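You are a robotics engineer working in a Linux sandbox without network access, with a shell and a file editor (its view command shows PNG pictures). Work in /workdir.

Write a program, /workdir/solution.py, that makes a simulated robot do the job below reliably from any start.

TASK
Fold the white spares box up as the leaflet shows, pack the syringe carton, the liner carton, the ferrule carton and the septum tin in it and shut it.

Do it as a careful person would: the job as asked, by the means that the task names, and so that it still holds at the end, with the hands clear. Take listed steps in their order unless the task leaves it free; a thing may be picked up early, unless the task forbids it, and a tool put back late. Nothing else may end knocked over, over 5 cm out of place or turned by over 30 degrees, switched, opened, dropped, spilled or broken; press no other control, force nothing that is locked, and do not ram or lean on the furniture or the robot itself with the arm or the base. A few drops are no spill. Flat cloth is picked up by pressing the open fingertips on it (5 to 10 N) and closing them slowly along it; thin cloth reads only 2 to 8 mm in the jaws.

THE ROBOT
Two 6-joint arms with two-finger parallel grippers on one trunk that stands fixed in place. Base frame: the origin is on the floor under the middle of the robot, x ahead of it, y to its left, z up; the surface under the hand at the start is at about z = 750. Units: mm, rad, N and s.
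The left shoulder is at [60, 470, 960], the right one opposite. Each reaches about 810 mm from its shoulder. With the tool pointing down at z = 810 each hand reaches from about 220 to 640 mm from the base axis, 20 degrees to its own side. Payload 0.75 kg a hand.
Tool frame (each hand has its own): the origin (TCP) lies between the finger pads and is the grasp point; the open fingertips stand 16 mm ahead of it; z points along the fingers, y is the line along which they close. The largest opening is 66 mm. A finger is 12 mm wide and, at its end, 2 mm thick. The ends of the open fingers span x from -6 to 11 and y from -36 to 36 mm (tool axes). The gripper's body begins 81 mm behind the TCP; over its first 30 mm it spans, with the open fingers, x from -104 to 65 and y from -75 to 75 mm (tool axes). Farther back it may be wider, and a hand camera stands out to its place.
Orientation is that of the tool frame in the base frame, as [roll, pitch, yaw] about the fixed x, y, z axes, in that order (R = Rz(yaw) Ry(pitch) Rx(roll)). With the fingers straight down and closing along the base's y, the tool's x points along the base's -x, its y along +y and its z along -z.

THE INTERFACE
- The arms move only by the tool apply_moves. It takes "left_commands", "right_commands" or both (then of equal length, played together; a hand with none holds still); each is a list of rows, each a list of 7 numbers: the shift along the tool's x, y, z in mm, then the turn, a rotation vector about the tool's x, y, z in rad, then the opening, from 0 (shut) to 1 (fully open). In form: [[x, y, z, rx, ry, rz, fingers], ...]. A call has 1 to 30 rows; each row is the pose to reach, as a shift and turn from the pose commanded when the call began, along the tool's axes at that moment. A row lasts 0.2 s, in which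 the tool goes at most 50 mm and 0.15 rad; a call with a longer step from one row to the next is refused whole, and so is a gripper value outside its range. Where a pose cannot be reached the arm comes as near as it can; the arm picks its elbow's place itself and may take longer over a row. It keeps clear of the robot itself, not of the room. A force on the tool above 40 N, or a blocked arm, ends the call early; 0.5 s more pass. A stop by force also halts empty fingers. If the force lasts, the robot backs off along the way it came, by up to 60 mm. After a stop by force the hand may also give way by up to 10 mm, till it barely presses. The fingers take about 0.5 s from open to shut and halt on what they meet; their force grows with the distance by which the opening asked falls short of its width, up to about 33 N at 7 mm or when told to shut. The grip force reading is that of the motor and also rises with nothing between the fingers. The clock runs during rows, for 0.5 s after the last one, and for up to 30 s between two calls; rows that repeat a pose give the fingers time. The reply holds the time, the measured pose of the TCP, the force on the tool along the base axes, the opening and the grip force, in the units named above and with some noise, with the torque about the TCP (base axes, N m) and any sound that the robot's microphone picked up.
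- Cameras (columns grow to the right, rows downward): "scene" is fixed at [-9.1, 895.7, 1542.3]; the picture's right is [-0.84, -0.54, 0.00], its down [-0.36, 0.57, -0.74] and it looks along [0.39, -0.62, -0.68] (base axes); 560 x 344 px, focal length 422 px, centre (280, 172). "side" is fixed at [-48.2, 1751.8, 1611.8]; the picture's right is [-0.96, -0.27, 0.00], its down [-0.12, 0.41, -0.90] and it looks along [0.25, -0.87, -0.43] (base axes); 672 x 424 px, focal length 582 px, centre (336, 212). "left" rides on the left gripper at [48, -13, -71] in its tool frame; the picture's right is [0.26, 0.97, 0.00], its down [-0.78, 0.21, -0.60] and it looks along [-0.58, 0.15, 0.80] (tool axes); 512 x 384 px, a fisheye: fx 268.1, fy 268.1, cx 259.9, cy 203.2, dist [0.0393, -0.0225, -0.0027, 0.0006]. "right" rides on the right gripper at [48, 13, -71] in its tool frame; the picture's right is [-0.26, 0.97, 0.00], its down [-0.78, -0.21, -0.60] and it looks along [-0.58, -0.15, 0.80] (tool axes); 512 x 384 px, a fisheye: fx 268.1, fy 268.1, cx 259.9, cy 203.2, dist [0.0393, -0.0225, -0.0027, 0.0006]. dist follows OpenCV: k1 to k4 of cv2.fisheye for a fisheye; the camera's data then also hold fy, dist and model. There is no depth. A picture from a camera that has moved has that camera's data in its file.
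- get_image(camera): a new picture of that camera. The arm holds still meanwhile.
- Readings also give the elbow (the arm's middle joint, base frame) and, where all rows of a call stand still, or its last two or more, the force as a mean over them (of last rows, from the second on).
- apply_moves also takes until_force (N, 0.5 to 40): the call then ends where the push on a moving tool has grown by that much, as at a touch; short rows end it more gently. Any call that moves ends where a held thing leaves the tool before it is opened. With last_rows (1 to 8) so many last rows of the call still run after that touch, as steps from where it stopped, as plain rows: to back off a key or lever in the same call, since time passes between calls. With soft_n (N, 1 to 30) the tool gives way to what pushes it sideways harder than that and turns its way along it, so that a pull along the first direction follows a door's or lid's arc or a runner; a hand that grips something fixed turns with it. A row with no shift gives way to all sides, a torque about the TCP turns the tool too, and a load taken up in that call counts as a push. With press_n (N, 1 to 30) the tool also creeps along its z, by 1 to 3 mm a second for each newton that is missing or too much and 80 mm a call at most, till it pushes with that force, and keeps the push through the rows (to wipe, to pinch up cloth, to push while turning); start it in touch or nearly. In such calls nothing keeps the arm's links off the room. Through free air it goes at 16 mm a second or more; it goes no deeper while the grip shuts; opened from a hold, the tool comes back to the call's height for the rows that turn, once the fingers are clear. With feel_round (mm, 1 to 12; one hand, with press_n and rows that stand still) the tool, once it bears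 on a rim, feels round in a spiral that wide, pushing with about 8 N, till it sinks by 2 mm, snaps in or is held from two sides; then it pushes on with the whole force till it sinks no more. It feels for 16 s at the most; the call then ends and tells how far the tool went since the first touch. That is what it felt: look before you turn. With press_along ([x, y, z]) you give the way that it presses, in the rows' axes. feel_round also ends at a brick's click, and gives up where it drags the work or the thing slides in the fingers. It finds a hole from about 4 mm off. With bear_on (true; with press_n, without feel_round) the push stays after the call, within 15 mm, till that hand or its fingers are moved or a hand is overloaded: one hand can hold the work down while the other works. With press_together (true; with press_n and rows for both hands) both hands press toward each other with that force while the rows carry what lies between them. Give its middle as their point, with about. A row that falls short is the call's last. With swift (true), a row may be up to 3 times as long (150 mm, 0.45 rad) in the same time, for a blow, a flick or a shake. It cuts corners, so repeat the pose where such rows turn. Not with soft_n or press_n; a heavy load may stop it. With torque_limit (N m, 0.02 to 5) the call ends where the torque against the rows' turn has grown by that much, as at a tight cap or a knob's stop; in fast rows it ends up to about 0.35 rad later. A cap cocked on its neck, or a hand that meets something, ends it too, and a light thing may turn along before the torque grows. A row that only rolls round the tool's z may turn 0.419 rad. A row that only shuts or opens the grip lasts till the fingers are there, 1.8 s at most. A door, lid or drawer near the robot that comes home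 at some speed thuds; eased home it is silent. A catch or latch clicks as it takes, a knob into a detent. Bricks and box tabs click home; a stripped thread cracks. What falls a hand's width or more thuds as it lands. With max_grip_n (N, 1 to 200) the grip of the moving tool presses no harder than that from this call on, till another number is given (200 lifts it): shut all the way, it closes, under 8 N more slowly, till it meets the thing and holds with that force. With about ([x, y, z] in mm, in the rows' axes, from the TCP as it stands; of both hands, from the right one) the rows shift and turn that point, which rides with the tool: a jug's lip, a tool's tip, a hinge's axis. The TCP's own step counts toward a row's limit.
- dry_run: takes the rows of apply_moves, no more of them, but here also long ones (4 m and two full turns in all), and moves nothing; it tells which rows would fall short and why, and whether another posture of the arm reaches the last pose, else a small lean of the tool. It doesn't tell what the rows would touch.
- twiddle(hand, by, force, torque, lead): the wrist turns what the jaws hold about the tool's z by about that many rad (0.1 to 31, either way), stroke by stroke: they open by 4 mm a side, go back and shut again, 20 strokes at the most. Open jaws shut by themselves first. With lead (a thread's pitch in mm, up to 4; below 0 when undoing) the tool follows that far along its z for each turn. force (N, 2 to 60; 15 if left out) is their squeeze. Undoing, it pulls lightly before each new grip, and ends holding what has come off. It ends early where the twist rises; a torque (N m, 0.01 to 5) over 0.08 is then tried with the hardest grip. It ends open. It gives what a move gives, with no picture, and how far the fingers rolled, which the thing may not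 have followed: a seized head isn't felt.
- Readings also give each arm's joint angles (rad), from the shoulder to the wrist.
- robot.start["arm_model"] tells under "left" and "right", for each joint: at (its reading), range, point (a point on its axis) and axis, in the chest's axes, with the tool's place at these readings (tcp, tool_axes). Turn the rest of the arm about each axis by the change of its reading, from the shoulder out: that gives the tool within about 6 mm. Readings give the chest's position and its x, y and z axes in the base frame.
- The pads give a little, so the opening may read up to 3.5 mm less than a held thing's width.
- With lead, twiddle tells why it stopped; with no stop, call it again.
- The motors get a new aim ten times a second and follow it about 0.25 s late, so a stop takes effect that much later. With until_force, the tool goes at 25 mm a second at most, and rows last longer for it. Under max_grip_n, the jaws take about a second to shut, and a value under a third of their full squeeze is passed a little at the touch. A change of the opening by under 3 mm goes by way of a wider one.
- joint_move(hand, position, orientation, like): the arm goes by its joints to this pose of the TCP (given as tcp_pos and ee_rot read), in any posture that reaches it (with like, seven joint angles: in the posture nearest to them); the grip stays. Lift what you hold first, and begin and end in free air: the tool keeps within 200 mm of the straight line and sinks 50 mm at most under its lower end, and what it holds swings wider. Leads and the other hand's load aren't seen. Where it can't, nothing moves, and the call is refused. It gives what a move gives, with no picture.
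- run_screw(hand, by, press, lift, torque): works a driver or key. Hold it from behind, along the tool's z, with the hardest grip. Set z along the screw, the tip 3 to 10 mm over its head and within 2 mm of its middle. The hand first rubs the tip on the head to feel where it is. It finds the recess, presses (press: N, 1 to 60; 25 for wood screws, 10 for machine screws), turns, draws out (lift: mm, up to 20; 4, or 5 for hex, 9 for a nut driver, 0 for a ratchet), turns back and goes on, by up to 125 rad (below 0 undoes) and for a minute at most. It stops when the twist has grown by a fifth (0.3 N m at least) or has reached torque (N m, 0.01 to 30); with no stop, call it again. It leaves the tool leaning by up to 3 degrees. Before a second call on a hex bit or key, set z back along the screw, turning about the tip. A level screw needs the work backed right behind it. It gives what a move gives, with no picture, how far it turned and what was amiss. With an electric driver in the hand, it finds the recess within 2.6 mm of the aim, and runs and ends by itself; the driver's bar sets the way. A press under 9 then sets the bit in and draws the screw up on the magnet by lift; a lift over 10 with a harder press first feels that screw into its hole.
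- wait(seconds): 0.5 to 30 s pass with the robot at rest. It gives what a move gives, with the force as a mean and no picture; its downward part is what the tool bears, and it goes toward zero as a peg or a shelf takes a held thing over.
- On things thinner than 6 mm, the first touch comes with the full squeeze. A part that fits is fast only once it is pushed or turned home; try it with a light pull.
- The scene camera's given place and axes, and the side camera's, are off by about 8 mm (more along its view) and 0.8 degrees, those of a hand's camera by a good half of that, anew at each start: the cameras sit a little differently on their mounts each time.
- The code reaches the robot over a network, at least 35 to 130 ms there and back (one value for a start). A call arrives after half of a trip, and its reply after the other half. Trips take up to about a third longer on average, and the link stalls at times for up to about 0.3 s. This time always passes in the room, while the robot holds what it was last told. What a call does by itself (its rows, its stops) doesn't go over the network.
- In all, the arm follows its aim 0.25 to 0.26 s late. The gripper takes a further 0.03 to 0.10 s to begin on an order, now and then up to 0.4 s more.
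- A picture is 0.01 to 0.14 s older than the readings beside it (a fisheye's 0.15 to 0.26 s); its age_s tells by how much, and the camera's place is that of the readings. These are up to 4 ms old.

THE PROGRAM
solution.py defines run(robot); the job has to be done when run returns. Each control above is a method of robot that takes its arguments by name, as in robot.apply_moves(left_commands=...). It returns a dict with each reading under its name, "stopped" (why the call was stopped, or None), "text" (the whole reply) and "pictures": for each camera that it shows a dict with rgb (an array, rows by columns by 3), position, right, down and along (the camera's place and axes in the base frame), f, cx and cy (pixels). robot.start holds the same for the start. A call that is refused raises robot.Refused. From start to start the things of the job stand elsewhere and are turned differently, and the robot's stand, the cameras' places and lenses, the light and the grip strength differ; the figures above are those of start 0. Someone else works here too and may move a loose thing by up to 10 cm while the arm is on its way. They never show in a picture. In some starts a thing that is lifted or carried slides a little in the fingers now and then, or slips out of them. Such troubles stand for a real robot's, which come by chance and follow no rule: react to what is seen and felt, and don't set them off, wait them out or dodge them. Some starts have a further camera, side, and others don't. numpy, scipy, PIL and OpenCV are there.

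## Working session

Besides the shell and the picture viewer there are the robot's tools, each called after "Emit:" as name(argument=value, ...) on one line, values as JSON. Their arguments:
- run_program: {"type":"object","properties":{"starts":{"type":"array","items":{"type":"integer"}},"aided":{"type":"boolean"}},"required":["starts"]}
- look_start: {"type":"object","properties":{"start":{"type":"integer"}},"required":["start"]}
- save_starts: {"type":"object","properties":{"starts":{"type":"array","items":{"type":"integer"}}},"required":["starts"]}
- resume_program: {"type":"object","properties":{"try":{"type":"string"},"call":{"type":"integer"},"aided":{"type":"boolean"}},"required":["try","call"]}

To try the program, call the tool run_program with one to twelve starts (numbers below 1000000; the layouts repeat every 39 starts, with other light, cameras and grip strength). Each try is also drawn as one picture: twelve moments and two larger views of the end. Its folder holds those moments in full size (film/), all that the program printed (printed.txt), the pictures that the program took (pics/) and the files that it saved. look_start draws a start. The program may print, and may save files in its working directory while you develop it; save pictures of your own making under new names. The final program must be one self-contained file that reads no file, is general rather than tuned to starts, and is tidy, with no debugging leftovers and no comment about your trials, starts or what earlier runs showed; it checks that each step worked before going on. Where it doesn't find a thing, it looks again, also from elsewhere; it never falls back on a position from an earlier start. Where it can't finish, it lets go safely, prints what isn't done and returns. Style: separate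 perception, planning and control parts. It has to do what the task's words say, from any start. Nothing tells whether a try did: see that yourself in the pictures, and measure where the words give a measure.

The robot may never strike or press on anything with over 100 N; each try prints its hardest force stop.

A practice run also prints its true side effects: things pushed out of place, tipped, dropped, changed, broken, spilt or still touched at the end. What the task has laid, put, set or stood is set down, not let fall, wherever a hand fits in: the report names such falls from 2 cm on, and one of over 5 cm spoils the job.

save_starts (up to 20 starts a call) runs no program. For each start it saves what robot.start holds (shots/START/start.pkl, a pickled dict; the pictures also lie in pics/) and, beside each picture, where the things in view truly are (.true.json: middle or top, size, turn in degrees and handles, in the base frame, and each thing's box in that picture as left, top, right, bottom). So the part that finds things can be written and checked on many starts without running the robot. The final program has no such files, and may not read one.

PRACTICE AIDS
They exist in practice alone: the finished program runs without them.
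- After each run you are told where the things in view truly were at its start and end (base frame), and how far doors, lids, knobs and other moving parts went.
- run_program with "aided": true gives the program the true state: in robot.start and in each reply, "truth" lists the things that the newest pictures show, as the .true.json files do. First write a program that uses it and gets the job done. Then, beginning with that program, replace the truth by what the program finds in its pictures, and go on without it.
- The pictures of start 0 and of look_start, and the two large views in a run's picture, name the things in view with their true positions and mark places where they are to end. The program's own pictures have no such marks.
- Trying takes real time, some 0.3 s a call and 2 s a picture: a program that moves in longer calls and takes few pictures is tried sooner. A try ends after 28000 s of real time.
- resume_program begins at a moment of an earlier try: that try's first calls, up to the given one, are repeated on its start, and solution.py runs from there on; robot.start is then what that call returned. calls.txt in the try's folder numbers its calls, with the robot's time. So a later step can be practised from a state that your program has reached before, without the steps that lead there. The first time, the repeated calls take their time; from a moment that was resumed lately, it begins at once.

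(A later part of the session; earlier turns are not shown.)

```bash
cd /workdir; cat src/e_arm.py src/f_plan.py src/z_dev.py
```

```text
# =====================================================================================
# Control: true poses become rows, with the joints' lag and the wanted push allowed for
# =====================================================================================

class Trouble(Exception):
    """A step that cannot go on as planned."""


class Step:
    """A pose for the tool to pass, with the fingers' opening in mm (None: as before).
    Where it bears on something, it is to push down with that many newtons."""

    def __init__(self, T, opening=None, push=0.0):
        self.T, self.opening, self.push = T, opening, push


class Arm:
    """One arm. Friction keeps each joint short of its command, by an amount that is learnt on the way."""

    GIVE = vec(0, 1 / 520e3, 1 / 450e3, 0, 0, 0)    # rad per N mm

    def __init__(self, start, side, chain, eye):
        self.side, self.chain, self.eye = side, chain, eye
        self.read(start)
        self.command = chain.forward(self.q)
        self.aim = Step(self.pose, FULL_OPENING)
        self.q_aim, self.way, self.learnt = self.q.copy(), np.zeros(6), np.zeros((2, 6))

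    def read(self, reply):
        T = pose(Rotation.from_euler("xyz", reply[self.side + "_ee_rot"]).as_matrix(), reply[self.side + "_tcp_pos"])
        rough = np.array(reply[self.side + "_joint angles"])[Chain.USED]
        fine = self.chain.inverse(T, rough)
        self.q = fine if fine is not None and np.abs(fine - rough).max() < 0.02 else rough
        self.width = reply[self.side + "_grip_width"]
        self.squeeze = reply[self.side + "_gripper_force"]

    @property
    def pose(self):
        return self.eye.tool(self.q)

    def halted(self):
        """After a stop the commanded pose is the measured one."""
        self.command, self.q_aim, self.aim = self.chain.forward(self.q), self.q, Step(self.pose, self.aim.opening)

    def _shares(self):
        return np.array([1 + self.way, 1 - self.way]) / 2

    def lag(self, q):
        """By how much (rad) each joint stays off its command, for the way in which it last moved."""
        weight = self.eye.loads(q)[0]
        usual = np.array([[-2.5, 4, -6, -3, 0, -3], [2.2, 6.5 * weight, 8, 3, 6, 3]]) / 1000
        return ((usual + self.learnt) * self._shares()).sum(0)

    def bend(self, q, step):
        """By how much (rad) the joints must be aimed beyond a step for the tool to push down there."""
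        return -step.push * self.chain.jacobian(q, apply(step.T, TIP * Z))[2] * self.GIVE

    def learn(self, gain):
        self.learnt += gain * self._shares() * np.clip(self.q - self.q_aim, -0.015, 0.015)

    def posture(self, T):
        """The joints for a pose, with the forearm little rolled and the wrist off its limits; None out of reach."""
        q = self.eye.joints(T, np.zeros(6))
        if q is None:
            return None
        flipped = self.eye.joints(T, q * (1, 1, 1, 1, -1, 1) - np.pi * np.sign(q) * (0, 0, 0, 1, 0, 1))
        return max((wrap(p, 2 * np.pi) for p in (q, flipped)), key=lambda p: min(self.chain.margin(p), 0.5) - 0.25 * abs(p[3]))

    def ease(self, steps):
        """How far (rad) the joints keep from their limits along a path."""
        q, least = self.posture(steps[0].T), np.pi
        for step in steps:
            q = None if q is None else self.eye.joints(step.T, q)
            least = min(least, self.chain.margin(q))
        return least

    def sample(self, steps, speed, turn):
        """Steps for single rows, at speed mm and turn degrees a second at the most."""
        rows, last = [], self.aim
        for step in steps:
            opening = last.opening if step.opening is None else step.opening
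            move = to_six(inv(last.T) @ step.T)
            shift = np.linalg.norm(step.T[:3, 3] - last.T[:3, 3]) + 0.4 * abs(step.push - last.push)
            seconds = max(shift / speed, np.degrees(np.linalg.norm(move[3:])) / turn)
            n = max(1, int(np.ceil(seconds / 0.2 - 1e-6)))
            rows += [Step(blend(last.T, step.T, t), opening if opening == 0 else last.opening + t * (opening - last.opening),
                          last.push + t * (step.push - last.push)) for t in np.arange(1, n + 1) / n]
            last = rows[-1]
        return rows

    def commands(self, steps):
        """The poses to command and the openings, one for each step."""
        planned, q = [], self.q_aim
        for step in steps:
            q = self.eye.joints(step.T, q)
            if self.chain.margin(q) < 0.01:
                raise Trouble(f"the {self.side} arm cannot reach {step.T[:3, 3].round()}")
            planned.append(q)
        out = []
        for step, q in zip(steps, planned):
            self.way = np.clip(self.way + (q - self.q_aim) / 0.0015, -1, 1)
            if step.push > 2:
                self.way[1] = 1
            out.append((self.chain.forward(q - self.lag(q) + self.bend(q, step)), step.opening))
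            self.q_aim, self.aim = q, step
        return out


class Robot:
    """Both arms and their cameras."""

    def __init__(self, robot):
        self.robot = robot
        chains = {side: Chain(robot.start, side) for side in ("left", "right")}
        self.tracker = Tracker(chains)
        self.arms = {side: Arm(robot.start, side, chains[side], self.tracker.eyes[side]) for side in chains}
        self.left, self.right = self.arms["left"], self.arms["right"]
        self.reply = robot.start

    def _took(self, reply):
        self.reply = reply
        for arm in self.arms.values():
            arm.read(reply)

    def _play(self, plans, carrying=False, **options):
        """Sends each arm's commanded poses, in calls of at most 30 rows. Card that leaves the jaws ends a call,
        and the rest is then sent anew; that is trouble only while something is carried."""
        length = max(len(p) for p in plans.values())
        rows = self._rows({arm: p + p[-1:] * (length - len(p)) for arm, p in plans.items()})
        while True:
            total = len(next(iter(rows.values())))
            n = -(-total // -(-total // 30))
            call = {arm.side + "_commands": [[*map(float, to_six(inv(arm.command) @ T)), float(np.clip(w / FULL_OPENING, 0, 1))]
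                                             for T, w in r[:n]] for arm, r in rows.items()}
            self._took(self.robot.apply_moves(**call, **options))
            stopped = self.reply["stopped"]
            if stopped and (carrying or "left the tool" not in stopped):
                for arm in self.arms.values():
                    arm.halted()
                raise Trouble(stopped)
            if stopped:
                n = max(0, int(re.search(r"row (\d+)", stopped + " row 1").group(1)) - 2)
                for arm in self.arms.values():
                    rows.setdefault(arm, [(arm.command, arm.aim.opening)] * total)
                    arm.command = arm.chain.forward(arm.q)
                rows = self._rows({arm: r[n:] for arm, r in rows.items()})
                continue
            for arm, r in rows.items():
                arm.command = r[n - 1][0]
            for line in self.reply["text"].split("\n"):
                if "out of reach" in line:
                    raise Trouble(line)
            if n == total:
                break
            rows = {arm: r[n:] for arm, r in rows.items()}
        for arm in plans:
            arm.q_aim = arm.chain.inverse(arm.chain.forward(arm.q_aim), arm.q)

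    @staticmethod
    def _rows(plans):
        """Splits commanded poses into steps that are short enough for a row."""
        rows = {arm: [] for arm in plans}
        for k in range(len(next(iter(plans.values())))):
            before = {arm: p[k - 1][0] if k else arm.command for arm, p in plans.items()}
            moves = [to_six(inv(before[arm]) @ p[k][0]) for arm, p in plans.items()]
            n = int(max(max(np.linalg.norm(m[:3]) / 46, np.linalg.norm(m[3:]) / 0.14) for m in moves)) + 1
            for arm, p in plans.items():
                rows[arm] += [(blend(before[arm], p[k][0], t), p[k][1]) for t in np.arange(1, n + 1) / n]
        return rows

    def move(self, arm, steps, speed=150, turn=35, rest=0, **options):
        self.move_both({arm: steps}, speed, turn, rest, **options)

    def move_both(self, paths, speed=150, turn=35, rest=0, **options):
        plans = {}
        for arm, steps in paths.items():
            rows = arm.sample(steps, speed, turn)
            plans[arm] = arm.commands(rows + rows[-1:] * rest)
        self._play(plans, **options)

    def travel(self, arm, steps, speed=200, turn=38, rest=1, **options):
        """A move that ends in free air, where the joints' lag shows."""
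        self.move(arm, steps, speed, turn, rest, **options)
        arm.learn(0.5)

    def swing(self, arm, step, **options):
        """Goes to a step through free air, along a straight line but with the wrist's joints turning evenly."""
        q0, q1 = arm.q_aim, arm.posture(step.T)
        if arm.chain.margin(q1) < 0.01:
            raise Trouble(f"the {arm.side} arm cannot reach {step.T[:3, 3].round()}")
        n = int(np.abs(q1 - q0).max() / 0.12) + 1
        steps = []
        for t in np.arange(1, n + 1) / n:
            T = arm.eye.tool(q0 + t * (q1 - q0))
            T[2, 3] = max(T[2, 3], arm.aim.T[2, 3] + t * (step.T[2, 3] - arm.aim.T[2, 3]))
            steps.append(Step(T, step.opening))
        self.travel(arm, steps, **options)

    def jump(self, arm, T):
        """Goes to a pose by the joints, which also makes the commanded pose known."""
        q = arm.eye.joints(T, arm.q)
        arm.command = arm.chain.forward(q)
        self._took(self.robot.joint_move(hand=arm.side, position=arm.command[:3, 3].tolist(),
                                         orientation=Rotation.from_matrix(arm.command[:3, :3]).as_euler("xyz").tolist(),
                                         like=np.insert(q, 2, 0.0).tolist()))
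        arm.q_aim, arm.aim = q, Step(T, arm.aim.opening)

    def picture(self, camera):
        return View(self.robot.get_image(camera=camera)["pictures"][camera])


# =====================================================================================
# Planning: the tool's paths for each manoeuvre
# =====================================================================================

TIP_MIDDLE = 2.6    # the middle of the fingertips along the tool's x
INNER, MIDDLE, OUTER = -1, 0, 1


def tool_pose(point, along, closing, opening=0.0, finger=MIDDLE, flip=1):
    """The pose that has a fingertip at the point; the OUTER finger is the one on the closing axis' far side."""
    z = unit(along)
    y = flip * unit(np.asarray(closing, float) - z * (z @ closing))
    R = np.c_[np.cross(y, z), y, z]
    return pose(R, np.asarray(point, float) - R @ (TIP_MIDDLE, flip * finger * opening / 2, TIP))


class Crease:
    """Paths in the plane across a level crease: x leads out along the flat flap and z up, from the hinge's axis.
    A tool with a positive tilt leans over the panel that the flap hangs on."""

    def __init__(self, floor, name, flip=1, along=0.0):
        p = PANELS[name]
        across = np.cross(Z, p.outward)
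        self.frame = floor @ pose(np.c_[p.outward, across, Z], p.hinge + along * across)
        self.length = p.length + (PANELS["inner"].length if name == "top" else 0)
        self.flip = flip

    @staticmethod
    def on_flap(angle, r, outside=0.0):
        return vec(r * cos(angle) + outside * sin(angle), 0, r * sin(angle) - outside * cos(angle))

    def tool(self, point, tilt, opening=0.0, finger=MIDDLE):
        return self.frame @ tool_pose(point, (sin(tilt), 0, -cos(tilt)), (cos(tilt), 0, sin(tilt)), opening, finger, self.flip)

    def step(self, point, tilt, opening=0.0, finger=MIDDLE, push=0.0):
        return Step(self.tool(point, tilt, opening, finger), opening, push)


import pickle, time, sys
np.set_printoptions(suppress=True, linewidth=200)
class Logged:
    def __init__(s, robot):
        s._r = robot; s.start = robot.start; s.Refused = robot.Refused; s.log = [('start', {}, robot.start)]; s.truth = {}; s.n = 0
        s.take(robot.start)
    def take(s, r):
        for t in r.get('truth') or []:
            s.truth[t['name'].replace('white spares box', 'box').replace('box ', '')] = (s.n, t)
    def __getattr__(s, k):
        f = getattr(s._r, k)
        def g(**a):
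            r = f(**a); s.n += 1; s.log.append((k, a, r)); s.take(r); return r
        return g
    def save(s): pickle.dump(s.log, open('log.pkl', 'wb'))
SHORT = {'left side': 'side_l', 'right side': 'side_r', 'front wall': 'front', 'wall top': 'top', 'inner wall': 'inner', 'back wall': 'back', 'lid': 'lid', 'lid flap': 'flap',
         'left lid wing': 'wing_l', 'right lid wing': 'wing_r', 'left front ear': 'ear_lf', 'left back ear': 'ear_lb', 'right front ear': 'ear_rf', 'right back ear': 'ear_rb'}
def tr_str(L):
    b = L.truth.get('box'); s = f"{b[1]['centre']} y{b[1]['yaw']:.0f} t{b[1]['tilt']}".replace('.0', '') if b and b[0] == L.n else '-'
    return s + ' ' + ' '.join(f"{SHORT[k]}={t['now']:.0f}" for k, (n, t) in L.truth.items() if k in SHORT and n == L.n and abs(t['now']) > 0.4)
def grip(point, z, y, local=(2.6, 0, TIP)):
    z = unit(z); y = unit(np.asarray(y, float) - z * (z @ y)); R = np.c_[np.cross(y, z), y, z]
    return pose(R, np.asarray(point, float) - R @ local)
def say(R, arm, tag=''):
    B = R.tracker.floor(); T = inv(B) @ arm.pose; A = inv(B) @ arm.aim.T
    tips = [apply(T, (2.6, s * arm.width / 2, TIP)).round(1) for s in (-1, 1)]
    print(R.robot.n, tag, *tips, 'err', (apply(T, (0, 0, TIP)) - apply(A, (0, 0, TIP))).round(1), np.degrees(to_six(T @ inv(A))[3:]).round(1), 'w', arm.width, 'g', arm.squeeze, 'F', np.round(R.reply[arm.side + '_wrist_force']), '|', tr_str(R.robot), *[l for l in R.reply['text'].split('\n') if 'sound' in l or 'hear' in l])
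def calibrate(R):
    tr, L = R.tracker, R.left; st = R.robot.start
    v = View(st['pictures']['left']); print('fingers', tr.see_fingers(v, 'left', L.width), tr.see_fingers(View(st['pictures']['right']), 'right', R.right.width))
    R.jump(L, grip((370, 300, 1000), (-.3, 0, -1), Y))
    R.move(L, [L.aim], rest=1)
    v = R.picture('left'); print(tr.find_blank(v, 'left', L.q)); tr.box_may_move(6, 1); print(tr.see_box(v, 'left', L.q)); tr.box_may_move(20, 3)
    for p, z, y in (((0, 60, 130), (-.4, 0, -1), Y), ((-20, 0, 90), (0, -.3, -1), (-1, 0.5, 0)), ((20, 0, 90), (0, .4, -1), X), ((0, -30, 90), (0, 0, -1), (.5, 1, 0))):
        R.travel(L, [Step(tr.floor() @ grip(p, z, y))], rest=2); print(round(tr.see_box(R.picture('left'), 'left', L.q), 2), ((L.q-L.q_aim)*1000).round(0), L.way)
    print(tr.belief['box'].round(3))
def run(robot):
    L = Logged(robot); R = Robot(L)
    try: experiment(R)
    except Trouble as e: print('TROUBLE', e)
    finally: L.save()
import os
START = int(os.getcwd().split('start')[-1].split('_')[0]) if 'start' in os.getcwd() else 0
V = START // 39
LONG = {v: k for k, v in SHORT.items()}
def true_angle(R, h):
    t = R.robot.truth.get(LONG[h]); return t[1]['now'] if t else 0.0
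def hinge_frame(name, along=0.0):
    """x outward, z up, origin on the crease at the card's top face."""
    p = PANELS[name]
    return pose(np.c_[p.outward, np.cross(Z, p.outward), Z], p.hinge + Z * CARD / 2 + along * np.cross(Z, p.outward))
def save_state(R, tag, **extra):
    d = dict(x=R.tracker.belief.x, P=R.tracker.belief.P, start={k: v for k, v in R.robot.start.items() if k != 'pictures'}, truth=R.robot.truth, n=R.robot.n, extra=extra,
             arms={s: dict(command=a.command, aim=(a.aim.T, a.aim.opening, a.aim.push), q_aim=a.q_aim, way=a.way, learnt=a.learnt) for s, a in R.arms.items()})
    pickle.dump(d, open(f'state_{tag}.pkl', 'wb')); print('STATE', tag, 'call', R.robot.n)
def load_state(L, path):
    d = pickle.load(open(path, 'rb')); now = L.start; L.start = {**d['start'], **now}; R = Robot(L)
    R.tracker.belief.x, R.tracker.belief.P = d['x'], d['P']; L.truth = {**d['truth'], **L.truth}; L.n = d['n']
    for s, a in R.arms.items():
        a.__dict__.update(d['arms'][s]); a.aim = Step(*a.aim)
    R.extra = d['extra']; return R
def run(robot):
    sys.stdout = open('more.txt', 'w', buffering=1)
    L = Logged(robot); R = load_state(L, RESUME) if RESUME else Robot(L)
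    try: experiment(R)
    except Trouble as e: print('TROUBLE', e)
    finally: L.save()
RESUME = None

def ang(R, name): return true_angle(R, name) + (true_angle(R, 'inner') if name == 'top' else true_angle(R, 'top') if name == 'inner' else 0)
def dlook(R, T, mm=8):
    tr, L = R.tracker, R.left
    R.swing(L, Step(T, 66), max_grip_n=200); tr.box_may_move(mm, 2)
    v = R.picture('left')
    for h in HINGES: tr.expect(h, true_angle(R, h), 1.5)
    return tr.see_box(v, 'left', L.q)
def dcrease(R, name, flip=None):
    if flip: return Crease(R.tracker.floor(), name, flip)
    return max((Crease(R.tracker.floor(), name, f) for f in (1, -1)), key=lambda c: R.left.ease([c.step((0, 0, 30), t) for t in (0, 15, 30, 45)]))
OUT = []
def note(R, C, name, tag, full=True):
    L = R.left; T = inv(C.frame) @ L.pose; a, b = (apply(T, (2.6, k * C.flip * L.width / 2, TIP)) for k in (-1, 1))
    OUT.append(f"{tag}[{ang(R, name):.0f}d w{L.width:.1f} g{L.squeeze:.0f} " + (f"i{a[0]:.0f},{a[2]:.1f} o{b[0]:.0f},{b[2]:.1f} " if full else f"i{a[0]:.0f} ") + f"F{R.reply['left_wrist_force'][2]:.0f}]")
def flush(*a): print(*a, *OUT); OUT.clear()
```

```bash
cd /workdir; cat src/d_see.py
```

```text
# =====================================================================================
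# Perception: one Gaussian belief over the arms' errors, the box's place and its folds
# =====================================================================================

class Belief:
    def __init__(self):
        self.x, self.P, self.at = np.zeros(0), np.zeros((0, 0)), {}

    def add(self, name, sigma):
        n, k = len(self.x), len(sigma)
        self.at[name] = np.arange(n, n + k)
        self.x = np.r_[self.x, np.zeros(k)]
        self.P = np.pad(self.P, (0, k))
        self.reset(name, 0.0, sigma)

    def reset(self, name, mean, sigma):
        i = self.at[name]
        self.x[i] = mean
        self.P[i, :] = self.P[:, i] = 0
        self.P[i, i] = np.square(sigma)

    def loosen(self, name, sigma):
        i = self.at[name]
        self.P[i, i] += np.square(sigma)

    def __getitem__(self, name):
        return self.x[self.at[name]]

    def sigma(self, name):
        return np.sqrt(np.diag(self.P)[self.at[name]])

    def solve(self, x, J, residual, noise, reach):
        """A robust step from x: the new mean, its covariance and the measurements' weights."""
        prior = np.linalg.inv(self.P)
        new, weight = x, np.ones(len(residual))
        for _ in range(6):
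            w = weight / noise**2
            H = prior + J.T @ (J * w[:, None])
            new = x + np.linalg.solve(H, J.T @ (w * residual) - prior @ (x - self.x))
            weight = 1 / (1 + ((residual - J @ (new - x)) / reach)**2)**2
        P = np.linalg.inv(H)
        return new, (P + P.T) / 2, weight


class HandEye:
    """How a hand and its camera truly lie, given the readings: joint offsets, sag and mount."""

    def __init__(self, belief, chain, side):
        self.belief, self.chain, self.side = belief, chain, side
        s = 1 if side == "left" else -1
        axes = [[s * 0.2568, -0.7751, -0.5773], [0.9665, s * 0.206, s * 0.1532], [0, -0.5973, 0.802]]
        self.mount = pose(Rotation.from_matrix(axes).as_matrix(), (48.1, -s * 12.85, -71.1))
        belief.add(side + " joints", [0.01, 0.012, 0.012, 0.04, 0.04, 0.04, 0.002, 0.003])
        belief.add(side + " base", [3, 3, 1.5])
        belief.add(side + " mount", [2.2, 2.2, 5, 0.005, 0.005, 0.005])

    def loads(self, q):
        """Gravity's torque (N m) on the shoulder and the elbow."""
        elbow, wrist, turns = self.chain.frames(q)
        ahead = turns[0][:, 0]
        hand = wrist + 70 * turns[5][:, 2]
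        outer = 7.4 * (elbow + wrist) / 2 + 6.9 * hand
        about_elbow = (outer - 14.3 * elbow) @ ahead
        about_shoulder = about_elbow + 18.2 * (elbow - self.chain.shoulder) @ ahead
        return vec(about_shoulder, about_elbow) / 1000

    def _terms(self, q):
        """The joints' errors for each unknown."""
        terms = np.eye(6, 8)
        terms[1, 6], terms[2, 7] = self.loads(q) - (6.0, 2.6)
        return terms

    def tool(self, q, x=None):
        """The tool's true pose at the read joints q."""
        x, at = self.belief.x if x is None else x, self.belief.at
        return pose(None, x[at[self.side + " base"]]) @ self.chain.forward(q + self._terms(q) @ x[at[self.side + " joints"]])

    def joints(self, T, near):
        """The joints that are read when the tool truly has the pose T; None out of reach."""
        q = self.chain.inverse(pose(None, -self.belief[self.side + " base"]) @ T, near)
        return None if q is None else q - self._terms(q) @ self.belief[self.side + " joints"]

    def camera(self, q, x):
        """The poses of the tool and its camera at the read joints q."""
        at = self.belief.at
        tool = self.tool(q, x) @ from_six(x[at["play"]])
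        return tool, tool @ self.mount @ from_six(x[at[self.side + " mount"]])

    def twists(self, q, x):
        """For each block of unknowns the camera's twists about the base's origin."""
        tool, camera = self.camera(q, x)
        return {self.side + " joints": self.chain.jacobian(q, np.zeros(3)) @ self._terms(q),
                self.side + " base": np.eye(6, 3), "play": own_twists(tool), self.side + " mount": own_twists(camera)}


def own_twists(T):
    """Twists about the base's origin of shifts along and turns about a frame's own axes."""
    R, p = T[:3, :3], T[:3, 3]
    return np.block([[R, np.cross(p, R.T).T], [np.zeros((3, 3)), R]])


class Marks:
    """Short pieces of the creases, slots and cut edges of the blank."""

    def __init__(self, piece=19.0):
        rows = []
        for k, (name, p) in enumerate(PANELS.items()):
            joined = [c for c in PANELS.values() if c.parent == name] + ([p] if p.parent else [])
            for a, b, n in zip(p.outline, np.roll(p.outline, -1, 0), p.normals):
                crease = next((c for c in joined if max(abs((e - c.hinge[:2]) @ c.outward[:2]) for e in (a, b)) < 0.1), None)
                length = np.linalg.norm(b - a)
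                if (crease is None or crease is p) and length > 12:
                    cuts = np.linspace(2 / length, 1 - 2 / length, max(1, round(length / piece)) + 1)
                    rows += [(k, crease is p, *(a + (b - a) * s), *(a + (b - a) * t), *n) for s, t in zip(cuts, cuts[1:])]
        rows = np.array(rows, float)
        self.panel, self.crease = rows[:, 0].astype(int), rows[:, 1] > 0
        self.a, self.b, self.normal = (np.c_[rows[:, i:i + 2], np.zeros(len(rows))] for i in (2, 4, 6))
        self.parent = np.array([NAMES.index(PANELS[NAMES[k]].parent or "floor") for k in self.panel])
        self.carried = np.array([[carried_by(h, NAMES[k]) for h in HINGES] for k in self.panel])

    def seen_from(self, poses, eye):
        """Ends of every piece as it shows from a point, the width of its dark line (0: a plain edge)
        and whether the other panels leave it in sight."""
        stack = np.array([poses[n] for n in NAMES])
        R, origin = stack[self.panel, :3, :3], stack[self.panel, :3, 3]
        a, b, out = (np.einsum("nij,nj->ni", R, v) for v in (self.a + Z * CARD / 2, self.b + Z * CARD / 2, self.normal))
        a, b = a + origin, b + origin
        to_eye = eye - (a + b) / 2
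        to_eye /= np.linalg.norm(to_eye, axis=1)[:, None]
        own, other = R[:, :, 2], stack[self.parent, :3, 2]
        faces, other_faces, cut_faces = ((v * to_eye).sum(1) for v in (own, other, out))
        inside = self.crease & (faces > 0) & (other_faces > 0)
        outside = self.crease & (faces <= 0) & (other_faces <= 0)
        dark_cut = ~self.crease & (cut_faces > 0.35)
        middle = (own + other) / np.maximum(1 + (own * other).sum(1), 0.5)[:, None]
        rim = np.cross(b - a, to_eye)
        rim *= (np.sign((rim * out).sum(1)) / np.linalg.norm(rim, axis=1))[:, None]
        shift = np.where(self.crease[:, None], rim, own * np.sign(faces)[:, None])
        shift[inside], shift[outside], shift[dark_cut] = middle[inside], -0.8 * middle[outside], 0
        a, b = a + shift * CARD / 2, b + shift * CARD / 2
        width = np.where(inside, 5.0, np.where(dark_cut, CARD * cut_faces, 0.0))
        grazing = (np.abs(faces) < 0.12) | (outside & ((own * other).sum(1) > 0.9))
        return a, b, width, ~(hidden(a, eye, poses) | hidden(b, eye, poses) | grazing)


def hidden(points, eye, poses, margin=1.5):
    """Which points have a panel between them and the eye."""
    covered = np.zeros(len(points), bool)
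    distance = np.linalg.norm(points - eye, axis=1)
    for name, panel in PANELS.items():
        back = inv(poses[name] @ pose(None, Z * CARD / 2))
        p, e = apply(back, points), apply(back, eye)
        share = p[:, 2] / (p[:, 2] - e[2] + 1e-9)
        hit = p + share[:, None] * (e - p)
        covered |= (share * distance > 3) & (share < 1) & (np.abs(p[:, 2]) > 0.4) & (panel.outside(hit[:, :2]) < margin)
    return covered


class EdgeImage:
    """Responses of a picture to dark lines and plain edges, across given pieces of line."""

    STEP = 0.5

    def __init__(self, view):
        self.view = view
        rgb = view.rgb.astype(np.float32)
        self.log = np.log(rgb + 8)
        bright = np.percentile(rgb.max(2), 85)
        dark = ndimage.binary_opening(rgb.max(2) < 0.36 * bright, iterations=3)
        clear = ~ndimage.binary_dilation(dark, iterations=4)
        clear[:3], clear[-3:], clear[:, :3], clear[:, -3:] = False, False, False, False
        self.clear = clear.astype(np.float32)

    def respond(self, line, normal, width, reach):
        """line: pixels along each piece. Gives the offsets and the response at each of them."""
        pad = 20
        offsets = np.arange(-np.ceil(reach / self.STEP) - pad, np.ceil(reach / self.STEP) + pad + 1) * self.STEP
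        px = line[:, :, None, :] + offsets[None, None, :, None] * normal[:, None, None, :]
        strips = self.view.sample(self.log, px)
        profile = 0.5 * (strips.mean(1) + np.median(strips, 1))
        grey = profile.mean(2)
        tint = profile - grey[..., None]
        response = np.zeros(grey.shape)
        scale = np.where(width > 0, np.clip(np.round(0.8 * width) / 2, 1.0, 4.0), 0.0)
        for s in np.unique(scale):
            k, sigma = scale == s, max(s, 1.0) / self.STEP
            if s > 0:
                response[k] = 2.5 * sigma**2 * ndimage.gaussian_filter1d(grey[k], sigma, 1, order=2)
            else:
                slope, hue = (ndimage.gaussian_filter1d(v[k], sigma, 1, order=1) for v in (grey, tint))
                response[k] = 2.0 * sigma * np.sqrt(slope**2 + 4 * (hue**2).sum(2))
        response *= self.view.sample(self.clear, px).min(1) > 0.99
        return offsets[pad:-pad], response[:, pad:-pad]


def best_peaks(offsets, response, spread, floor):
    """For each row the likeliest peak, given how far from zero it may lie: offset and height."""
    left, here, right = response[:, :-2], response[:, 1:-1], response[:, 2:]
    peak = (here > left) & (here >= right) & (here > floor) & (left > 0) & (right > 0)
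    score = peak * np.sqrt(np.clip(here, 0, 8 * floor)) * np.exp(-0.5 * (offsets[1:-1] / spread[:, None])**2)
    rows, k = np.arange(len(score)), score.argmax(1)
    a, b, c = left[rows, k], here[rows, k], right[rows, k]
    fine = 0.5 * (a - c) / np.minimum(a - 2 * b + c, -1e-9)
    found = score[rows, k] > 0.01 * np.sqrt(floor)
    return np.where(found, offsets[k + 1] + fine * (offsets[1] - offsets[0]), 0.0), b * found


class Tracker:
    """Fits the jointed model of the box and the fingers' outline to the hand cameras' pictures."""

    PLAY = [0.3, 0.3, 0.3, 0.002, 0.002, 0.002]

    def __init__(self, chains):
        self.belief = Belief()
        self.eyes = {side: HandEye(self.belief, chain, side) for side, chain in chains.items()}
        self.belief.add("play", self.PLAY)
        self.belief.add("box", [1, 1, 1, 1, 1, 1])
        self.belief.add("folds", np.full(len(HINGES), 1e-3))
        self.marks = Marks()
        self.used = None

    # ---- state

    def floor(self, x=None):
        b = (self.belief.x if x is None else x)[self.belief.at["box"]]
        return pose(_rz(b[5]), b[:3] + Z * TABLE_Z) @ from_six(vec(0, 0, 0, b[3], b[4], 0))

    def angles(self, x=None):
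        return dict(zip(HINGES, np.degrees((self.belief.x if x is None else x)[self.belief.at["folds"]])))

    def poses(self, x=None):
        return panel_poses(self.floor(x), self.angles(x))

    def place_box(self, x, y, yaw, mm, deg):
        self.belief.reset("box", [x, y, 0, 0, 0, np.radians(yaw)], [mm, mm, 0.7, 1e-3, 1e-3, np.radians(deg)])

    def box_may_move(self, mm, deg):
        self.belief.loosen("box", [mm, mm, 0, 0, 0, np.radians(deg)])

    def expect(self, hinge, angle, spread):
        i = self.belief.at["folds"][HINGES.index(hinge)]
        self.belief.x[i] = np.radians(angle)
        self.belief.P[i, :] = self.belief.P[:, i] = 0
        self.belief.P[i, i] = np.radians(spread)**2

    # ---- measurements

    def _joints(self, view, side, near):
        eye = self.eyes[side]
        return eye.chain.inverse(view.T @ inv(eye.mount), near)

    def _slopes(self, view, camera, points, normal):
        """Change of each point's pixel, along its normal, for a twist of the point (n x 6)."""
        base = view.project(points, camera)
        g = np.stack([((view.project(points + 0.01 * e, camera) - base) * normal).sum(1) for e in (X, Y, Z)], 1) / 0.01
        return np.c_[g, np.cross(points, g)]

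    def _predict(self, view, side, q, x):
        """The pieces in sight: pixels along them, normals, dark widths, pixels per mm and the Jacobian."""
        eye, at, m = self.eyes[side], self.belief.at, self.marks
        camera, poses = eye.camera(q, x)[1], self.poses(x)
        a, b, width, visible = m.seen_from(poses, camera[:3, 3])
        line = view.project(a[:, None] + (b - a)[:, None] * np.linspace(0.03, 0.97, 9)[None, :, None], camera)
        along = line[:, -1] - line[:, 0]
        length = np.linalg.norm(along, axis=1) + 1e-9
        normal = np.c_[-along[:, 1], along[:, 0]] / length[:, None]
        centre = line[:, 4]
        visible &= (length > 6) & (line.min((1, 2)) > 0) & (centre[:, 0] < view.width) & (centre[:, 1] < view.height)
        slopes = self._slopes(view, camera, (a + b) / 2, normal)
        zoom = np.linalg.norm(slopes[:, :3], axis=1)
        apart = centre[None] - centre[:, None]
        across, lengthwise = (np.abs((apart * v[:, None]).sum(2)) for v in (normal, along / length[:, None]))
        rival = (np.abs(normal @ normal.T) > 0.95) & (lengthwise < 0.55 * length[:, None]) & visible[None]
        rival &= across < np.maximum(3.5, 1.6 * width * zoom)[:, None]
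        np.fill_diagonal(rival, False)
        visible &= ~rival.any(1)
        J = np.zeros((len(a), len(x)))
        for block, twists in eye.twists(q, x).items():
            J[:, at[block]] = -slopes @ twists
        box = own_twists(poses["floor"])
        box[:3, :3] = np.eye(3)
        J[:, at["box"]] = slopes @ box
        for k, name in enumerate(HINGES):
            axis, point = poses[name][:3, :3] @ PANELS[name].axis, apply(poses[name], PANELS[name].hinge)
            J[:, at["folds"][k]] = m.carried[:, k] * (slopes @ np.r_[np.cross(point, axis), axis])
        k = np.flatnonzero(visible)
        return k, line[k], normal[k], width[k] * zoom[k], zoom[k], J[k]

    def see_box(self, view, side, near):
        """Takes in one picture of the box; gives the share of the expected edges that were found."""
        belief = self.belief
        belief.reset("play", 0.0, self.PLAY)
        image, q = EdgeImage(view), self._joints(view, side, near)
        x, P, share = belief.x.copy(), belief.P, 0.0
        for doubt in (1, 0.6, 0.35, 0.2, 0.1, 0.04, 0):
            k, line, normal, width, zoom, J = self._predict(view, side, q, x)
            clear = view.sample(image.clear, line).min(1) > 0.99
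            if clear.sum() < 6:
                return 0.0
            noise = np.hypot(np.where(width > 0, 0.5, 0.7), 0.45 * zoom)
            before, now = (np.sqrt(((J @ C) * J).sum(1)) for C in (belief.P, P))
            spread = np.minimum(np.sqrt((doubt * before)**2 + now**2 + noise**2), 20)
            offsets, response = image.respond(line, normal, width, 3 * spread.max())
            offset, height = best_peaks(offsets, response, 1.3 * spread, 0.018)
            ok = clear & (height > 0)
            reach = 2.5 * np.hypot(noise, 0.4 * doubt * before)
            trust = noise * np.sqrt(1 + 0.03 / np.maximum(height, 1e-3)) * (1 + 2 * doubt)
            x, P, weight = belief.solve(x, J[ok], offset[ok], trust[ok], reach[ok])
            share = (weight > 0.5).sum() / clear.sum()
        belief.x, belief.P = x, P
        self.used = (k[ok], line[ok], normal[ok], offset[ok], weight, line[clear & ~ok])
        return share

    def touch(self, side, q, point, height):
        """Takes in that a point of the tool lies at a height above the table."""
        belief, eye = self.belief, self.eyes[side]
        place = apply(eye.tool(q), point)
        J = np.zeros((1, len(belief.x)))
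        for block in (side + " joints", side + " base"):
            J[0, belief.at[block]] = np.r_[Z, np.cross(place, Z)] @ eye.twists(q, belief.x)[block]
        J[0, belief.at["box"][2]] = -1
        belief.x, belief.P, _ = belief.solve(belief.x, J, vec(self.floor()[2, 3] + height - place[2]), vec(0.4), 8.0)

    def see_fingers(self, view, side, opening):
        """Finds how the camera sits on its mount from the outline of the open fingers."""
        belief, eye = self.belief, self.eyes[side]
        at = belief.at[side + " mount"]
        grey = view.rgb.astype(np.float32).mean(2)
        x, P, good = belief.x.copy(), belief.P, 0
        for spread in (9, 5, 2.5, 1.2, 0.8):
            camera = eye.mount @ from_six(x[at])
            ends, centres = [], []
            for s in (-1, 1):
                corners = finger_corners(opening, s)
                seen = apply(inv(camera), corners)
                hull = cv2.convexHull((seen[:, :2] / seen[:, 2:]).astype(np.float32), returnPoints=False).ravel()
                for i, j in zip(hull, np.roll(hull, 1)):
                    if abs(i - j) == 4 or (abs(i - j) == 2 and max(i, j) < 4):
                        for t in np.linspace(0.1, 0.9, 6) if abs(i - j) == 4 else (0.3, 0.5, 0.7):
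                            ends.append([corners[i] + (corners[j] - corners[i]) * (t + d) for d in (-0.03, 0, 0.03)])
                            centres.append(corners.mean(0))
            ends = np.array(ends)
            line = view.project(ends, camera)
            normal = (line[:, 2] - line[:, 0]) @ [[0, 1], [-1, 0]]
            normal *= (np.sign(((line[:, 1] - view.project(centres, camera)) * normal).sum(1))
                       / np.linalg.norm(normal, axis=1))[:, None]
            offsets = np.arange(-3 * spread - 3, 3 * spread + 3.1, 0.25)
            profile = view.sample(grey, line[:, :, None] + offsets[None, None, :, None] * normal[:, None, None]).mean(1)
            response = ndimage.gaussian_filter1d(profile, 3, 1, order=1) * (np.roll(profile, 10, 1) < 75)
            offset, height = best_peaks(offsets, response, np.full(len(line), 1.5 * spread), 3.0)
            ok = height > 0
            J = np.zeros((len(line), len(x)))
            J[:, at] = -self._slopes(view, camera, ends[:, 1], normal) @ own_twists(camera)
            x, P, weight = belief.solve(x, J[ok], offset[ok], np.full(ok.sum(), 0.3 + 0.1 * spread), 1.2 * spread)
            good = (weight > 0.6).sum() / len(line)
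        if good > 0.7:
            belief.x, belief.P = x, P
        return good > 0.7

    def find_blank(self, view, side, near):
        """Searches a picture for the creases of the flat blank; gives how clearly they stand out."""
        camera = self.eyes[side].camera(self._joints(view, side, near), self.belief.x)[1]
        cell, corner = 2.0, vec(0, -300)
        grid = np.stack(np.meshgrid(np.arange(420), np.arange(580), indexing="ij"), -1) * cell + corner
        px = view.project(np.dstack([grid, np.full(grid.shape[:2], TABLE_Z + CARD)]), camera)
        image = EdgeImage(view)
        grey, clear = view.sample(image.log.mean(2), px), view.sample(image.clear, px) > 0.99
        rough = ndimage.uniform_filter(np.abs(grey - ndimage.gaussian_filter(grey, 3)), 11)
        best = (-np.inf,)
        pieces = [(a[:2], b[:2]) for a, b, c in zip(self.marks.a, self.marks.b, self.marks.crease) if c]
        for yaw in np.arange(-45, 60, 1.5):
            turn = rot(Z, yaw)[:2, :2]
            level = cv2.getRotationMatrix2D((290, 210), -yaw, 1.0)
            score = 0
            g, ok = (cv2.warpAffine(v.astype(np.float32), level, (580, 420), borderValue=0) for v in (grey, clear & (rough < 0.06)))
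            for axis in (0, 1):
                sigma = [5.0, 5.0]
                sigma[axis] = 1.5
                ridge = np.clip(ndimage.gaussian_filter(g, sigma, order=[2 * (axis == 0), 2 * (axis == 1)]), -0.006, 0.006)
                ridge = ndimage.maximum_filter1d(ridge * ndimage.minimum_filter(ok > 0.99, 7), 3, axis)
                template = np.zeros((151, 341), np.float32)
                for a, b in pieces:
                    if abs(a[axis] - b[axis]) < 1:
                        cv2.line(template, *[tuple(np.round(e[::-1] / cell + (170, 75)).astype(int)) for e in (a, b)], 1.0)
                score = score + cv2.filter2D(ridge.astype(np.float32), -1, template, borderType=cv2.BORDER_CONSTANT)
            i, j = np.unravel_index(score.argmax(), score.shape)
            place = corner + cell * (vec(210, 290) + turn @ (vec(i, j) - (210, 290)))
            best = max(best, (float(score[i, j]), *place, yaw))
        self.place_box(*best[1:], 4.0, 1.5)
        return best[0]
```

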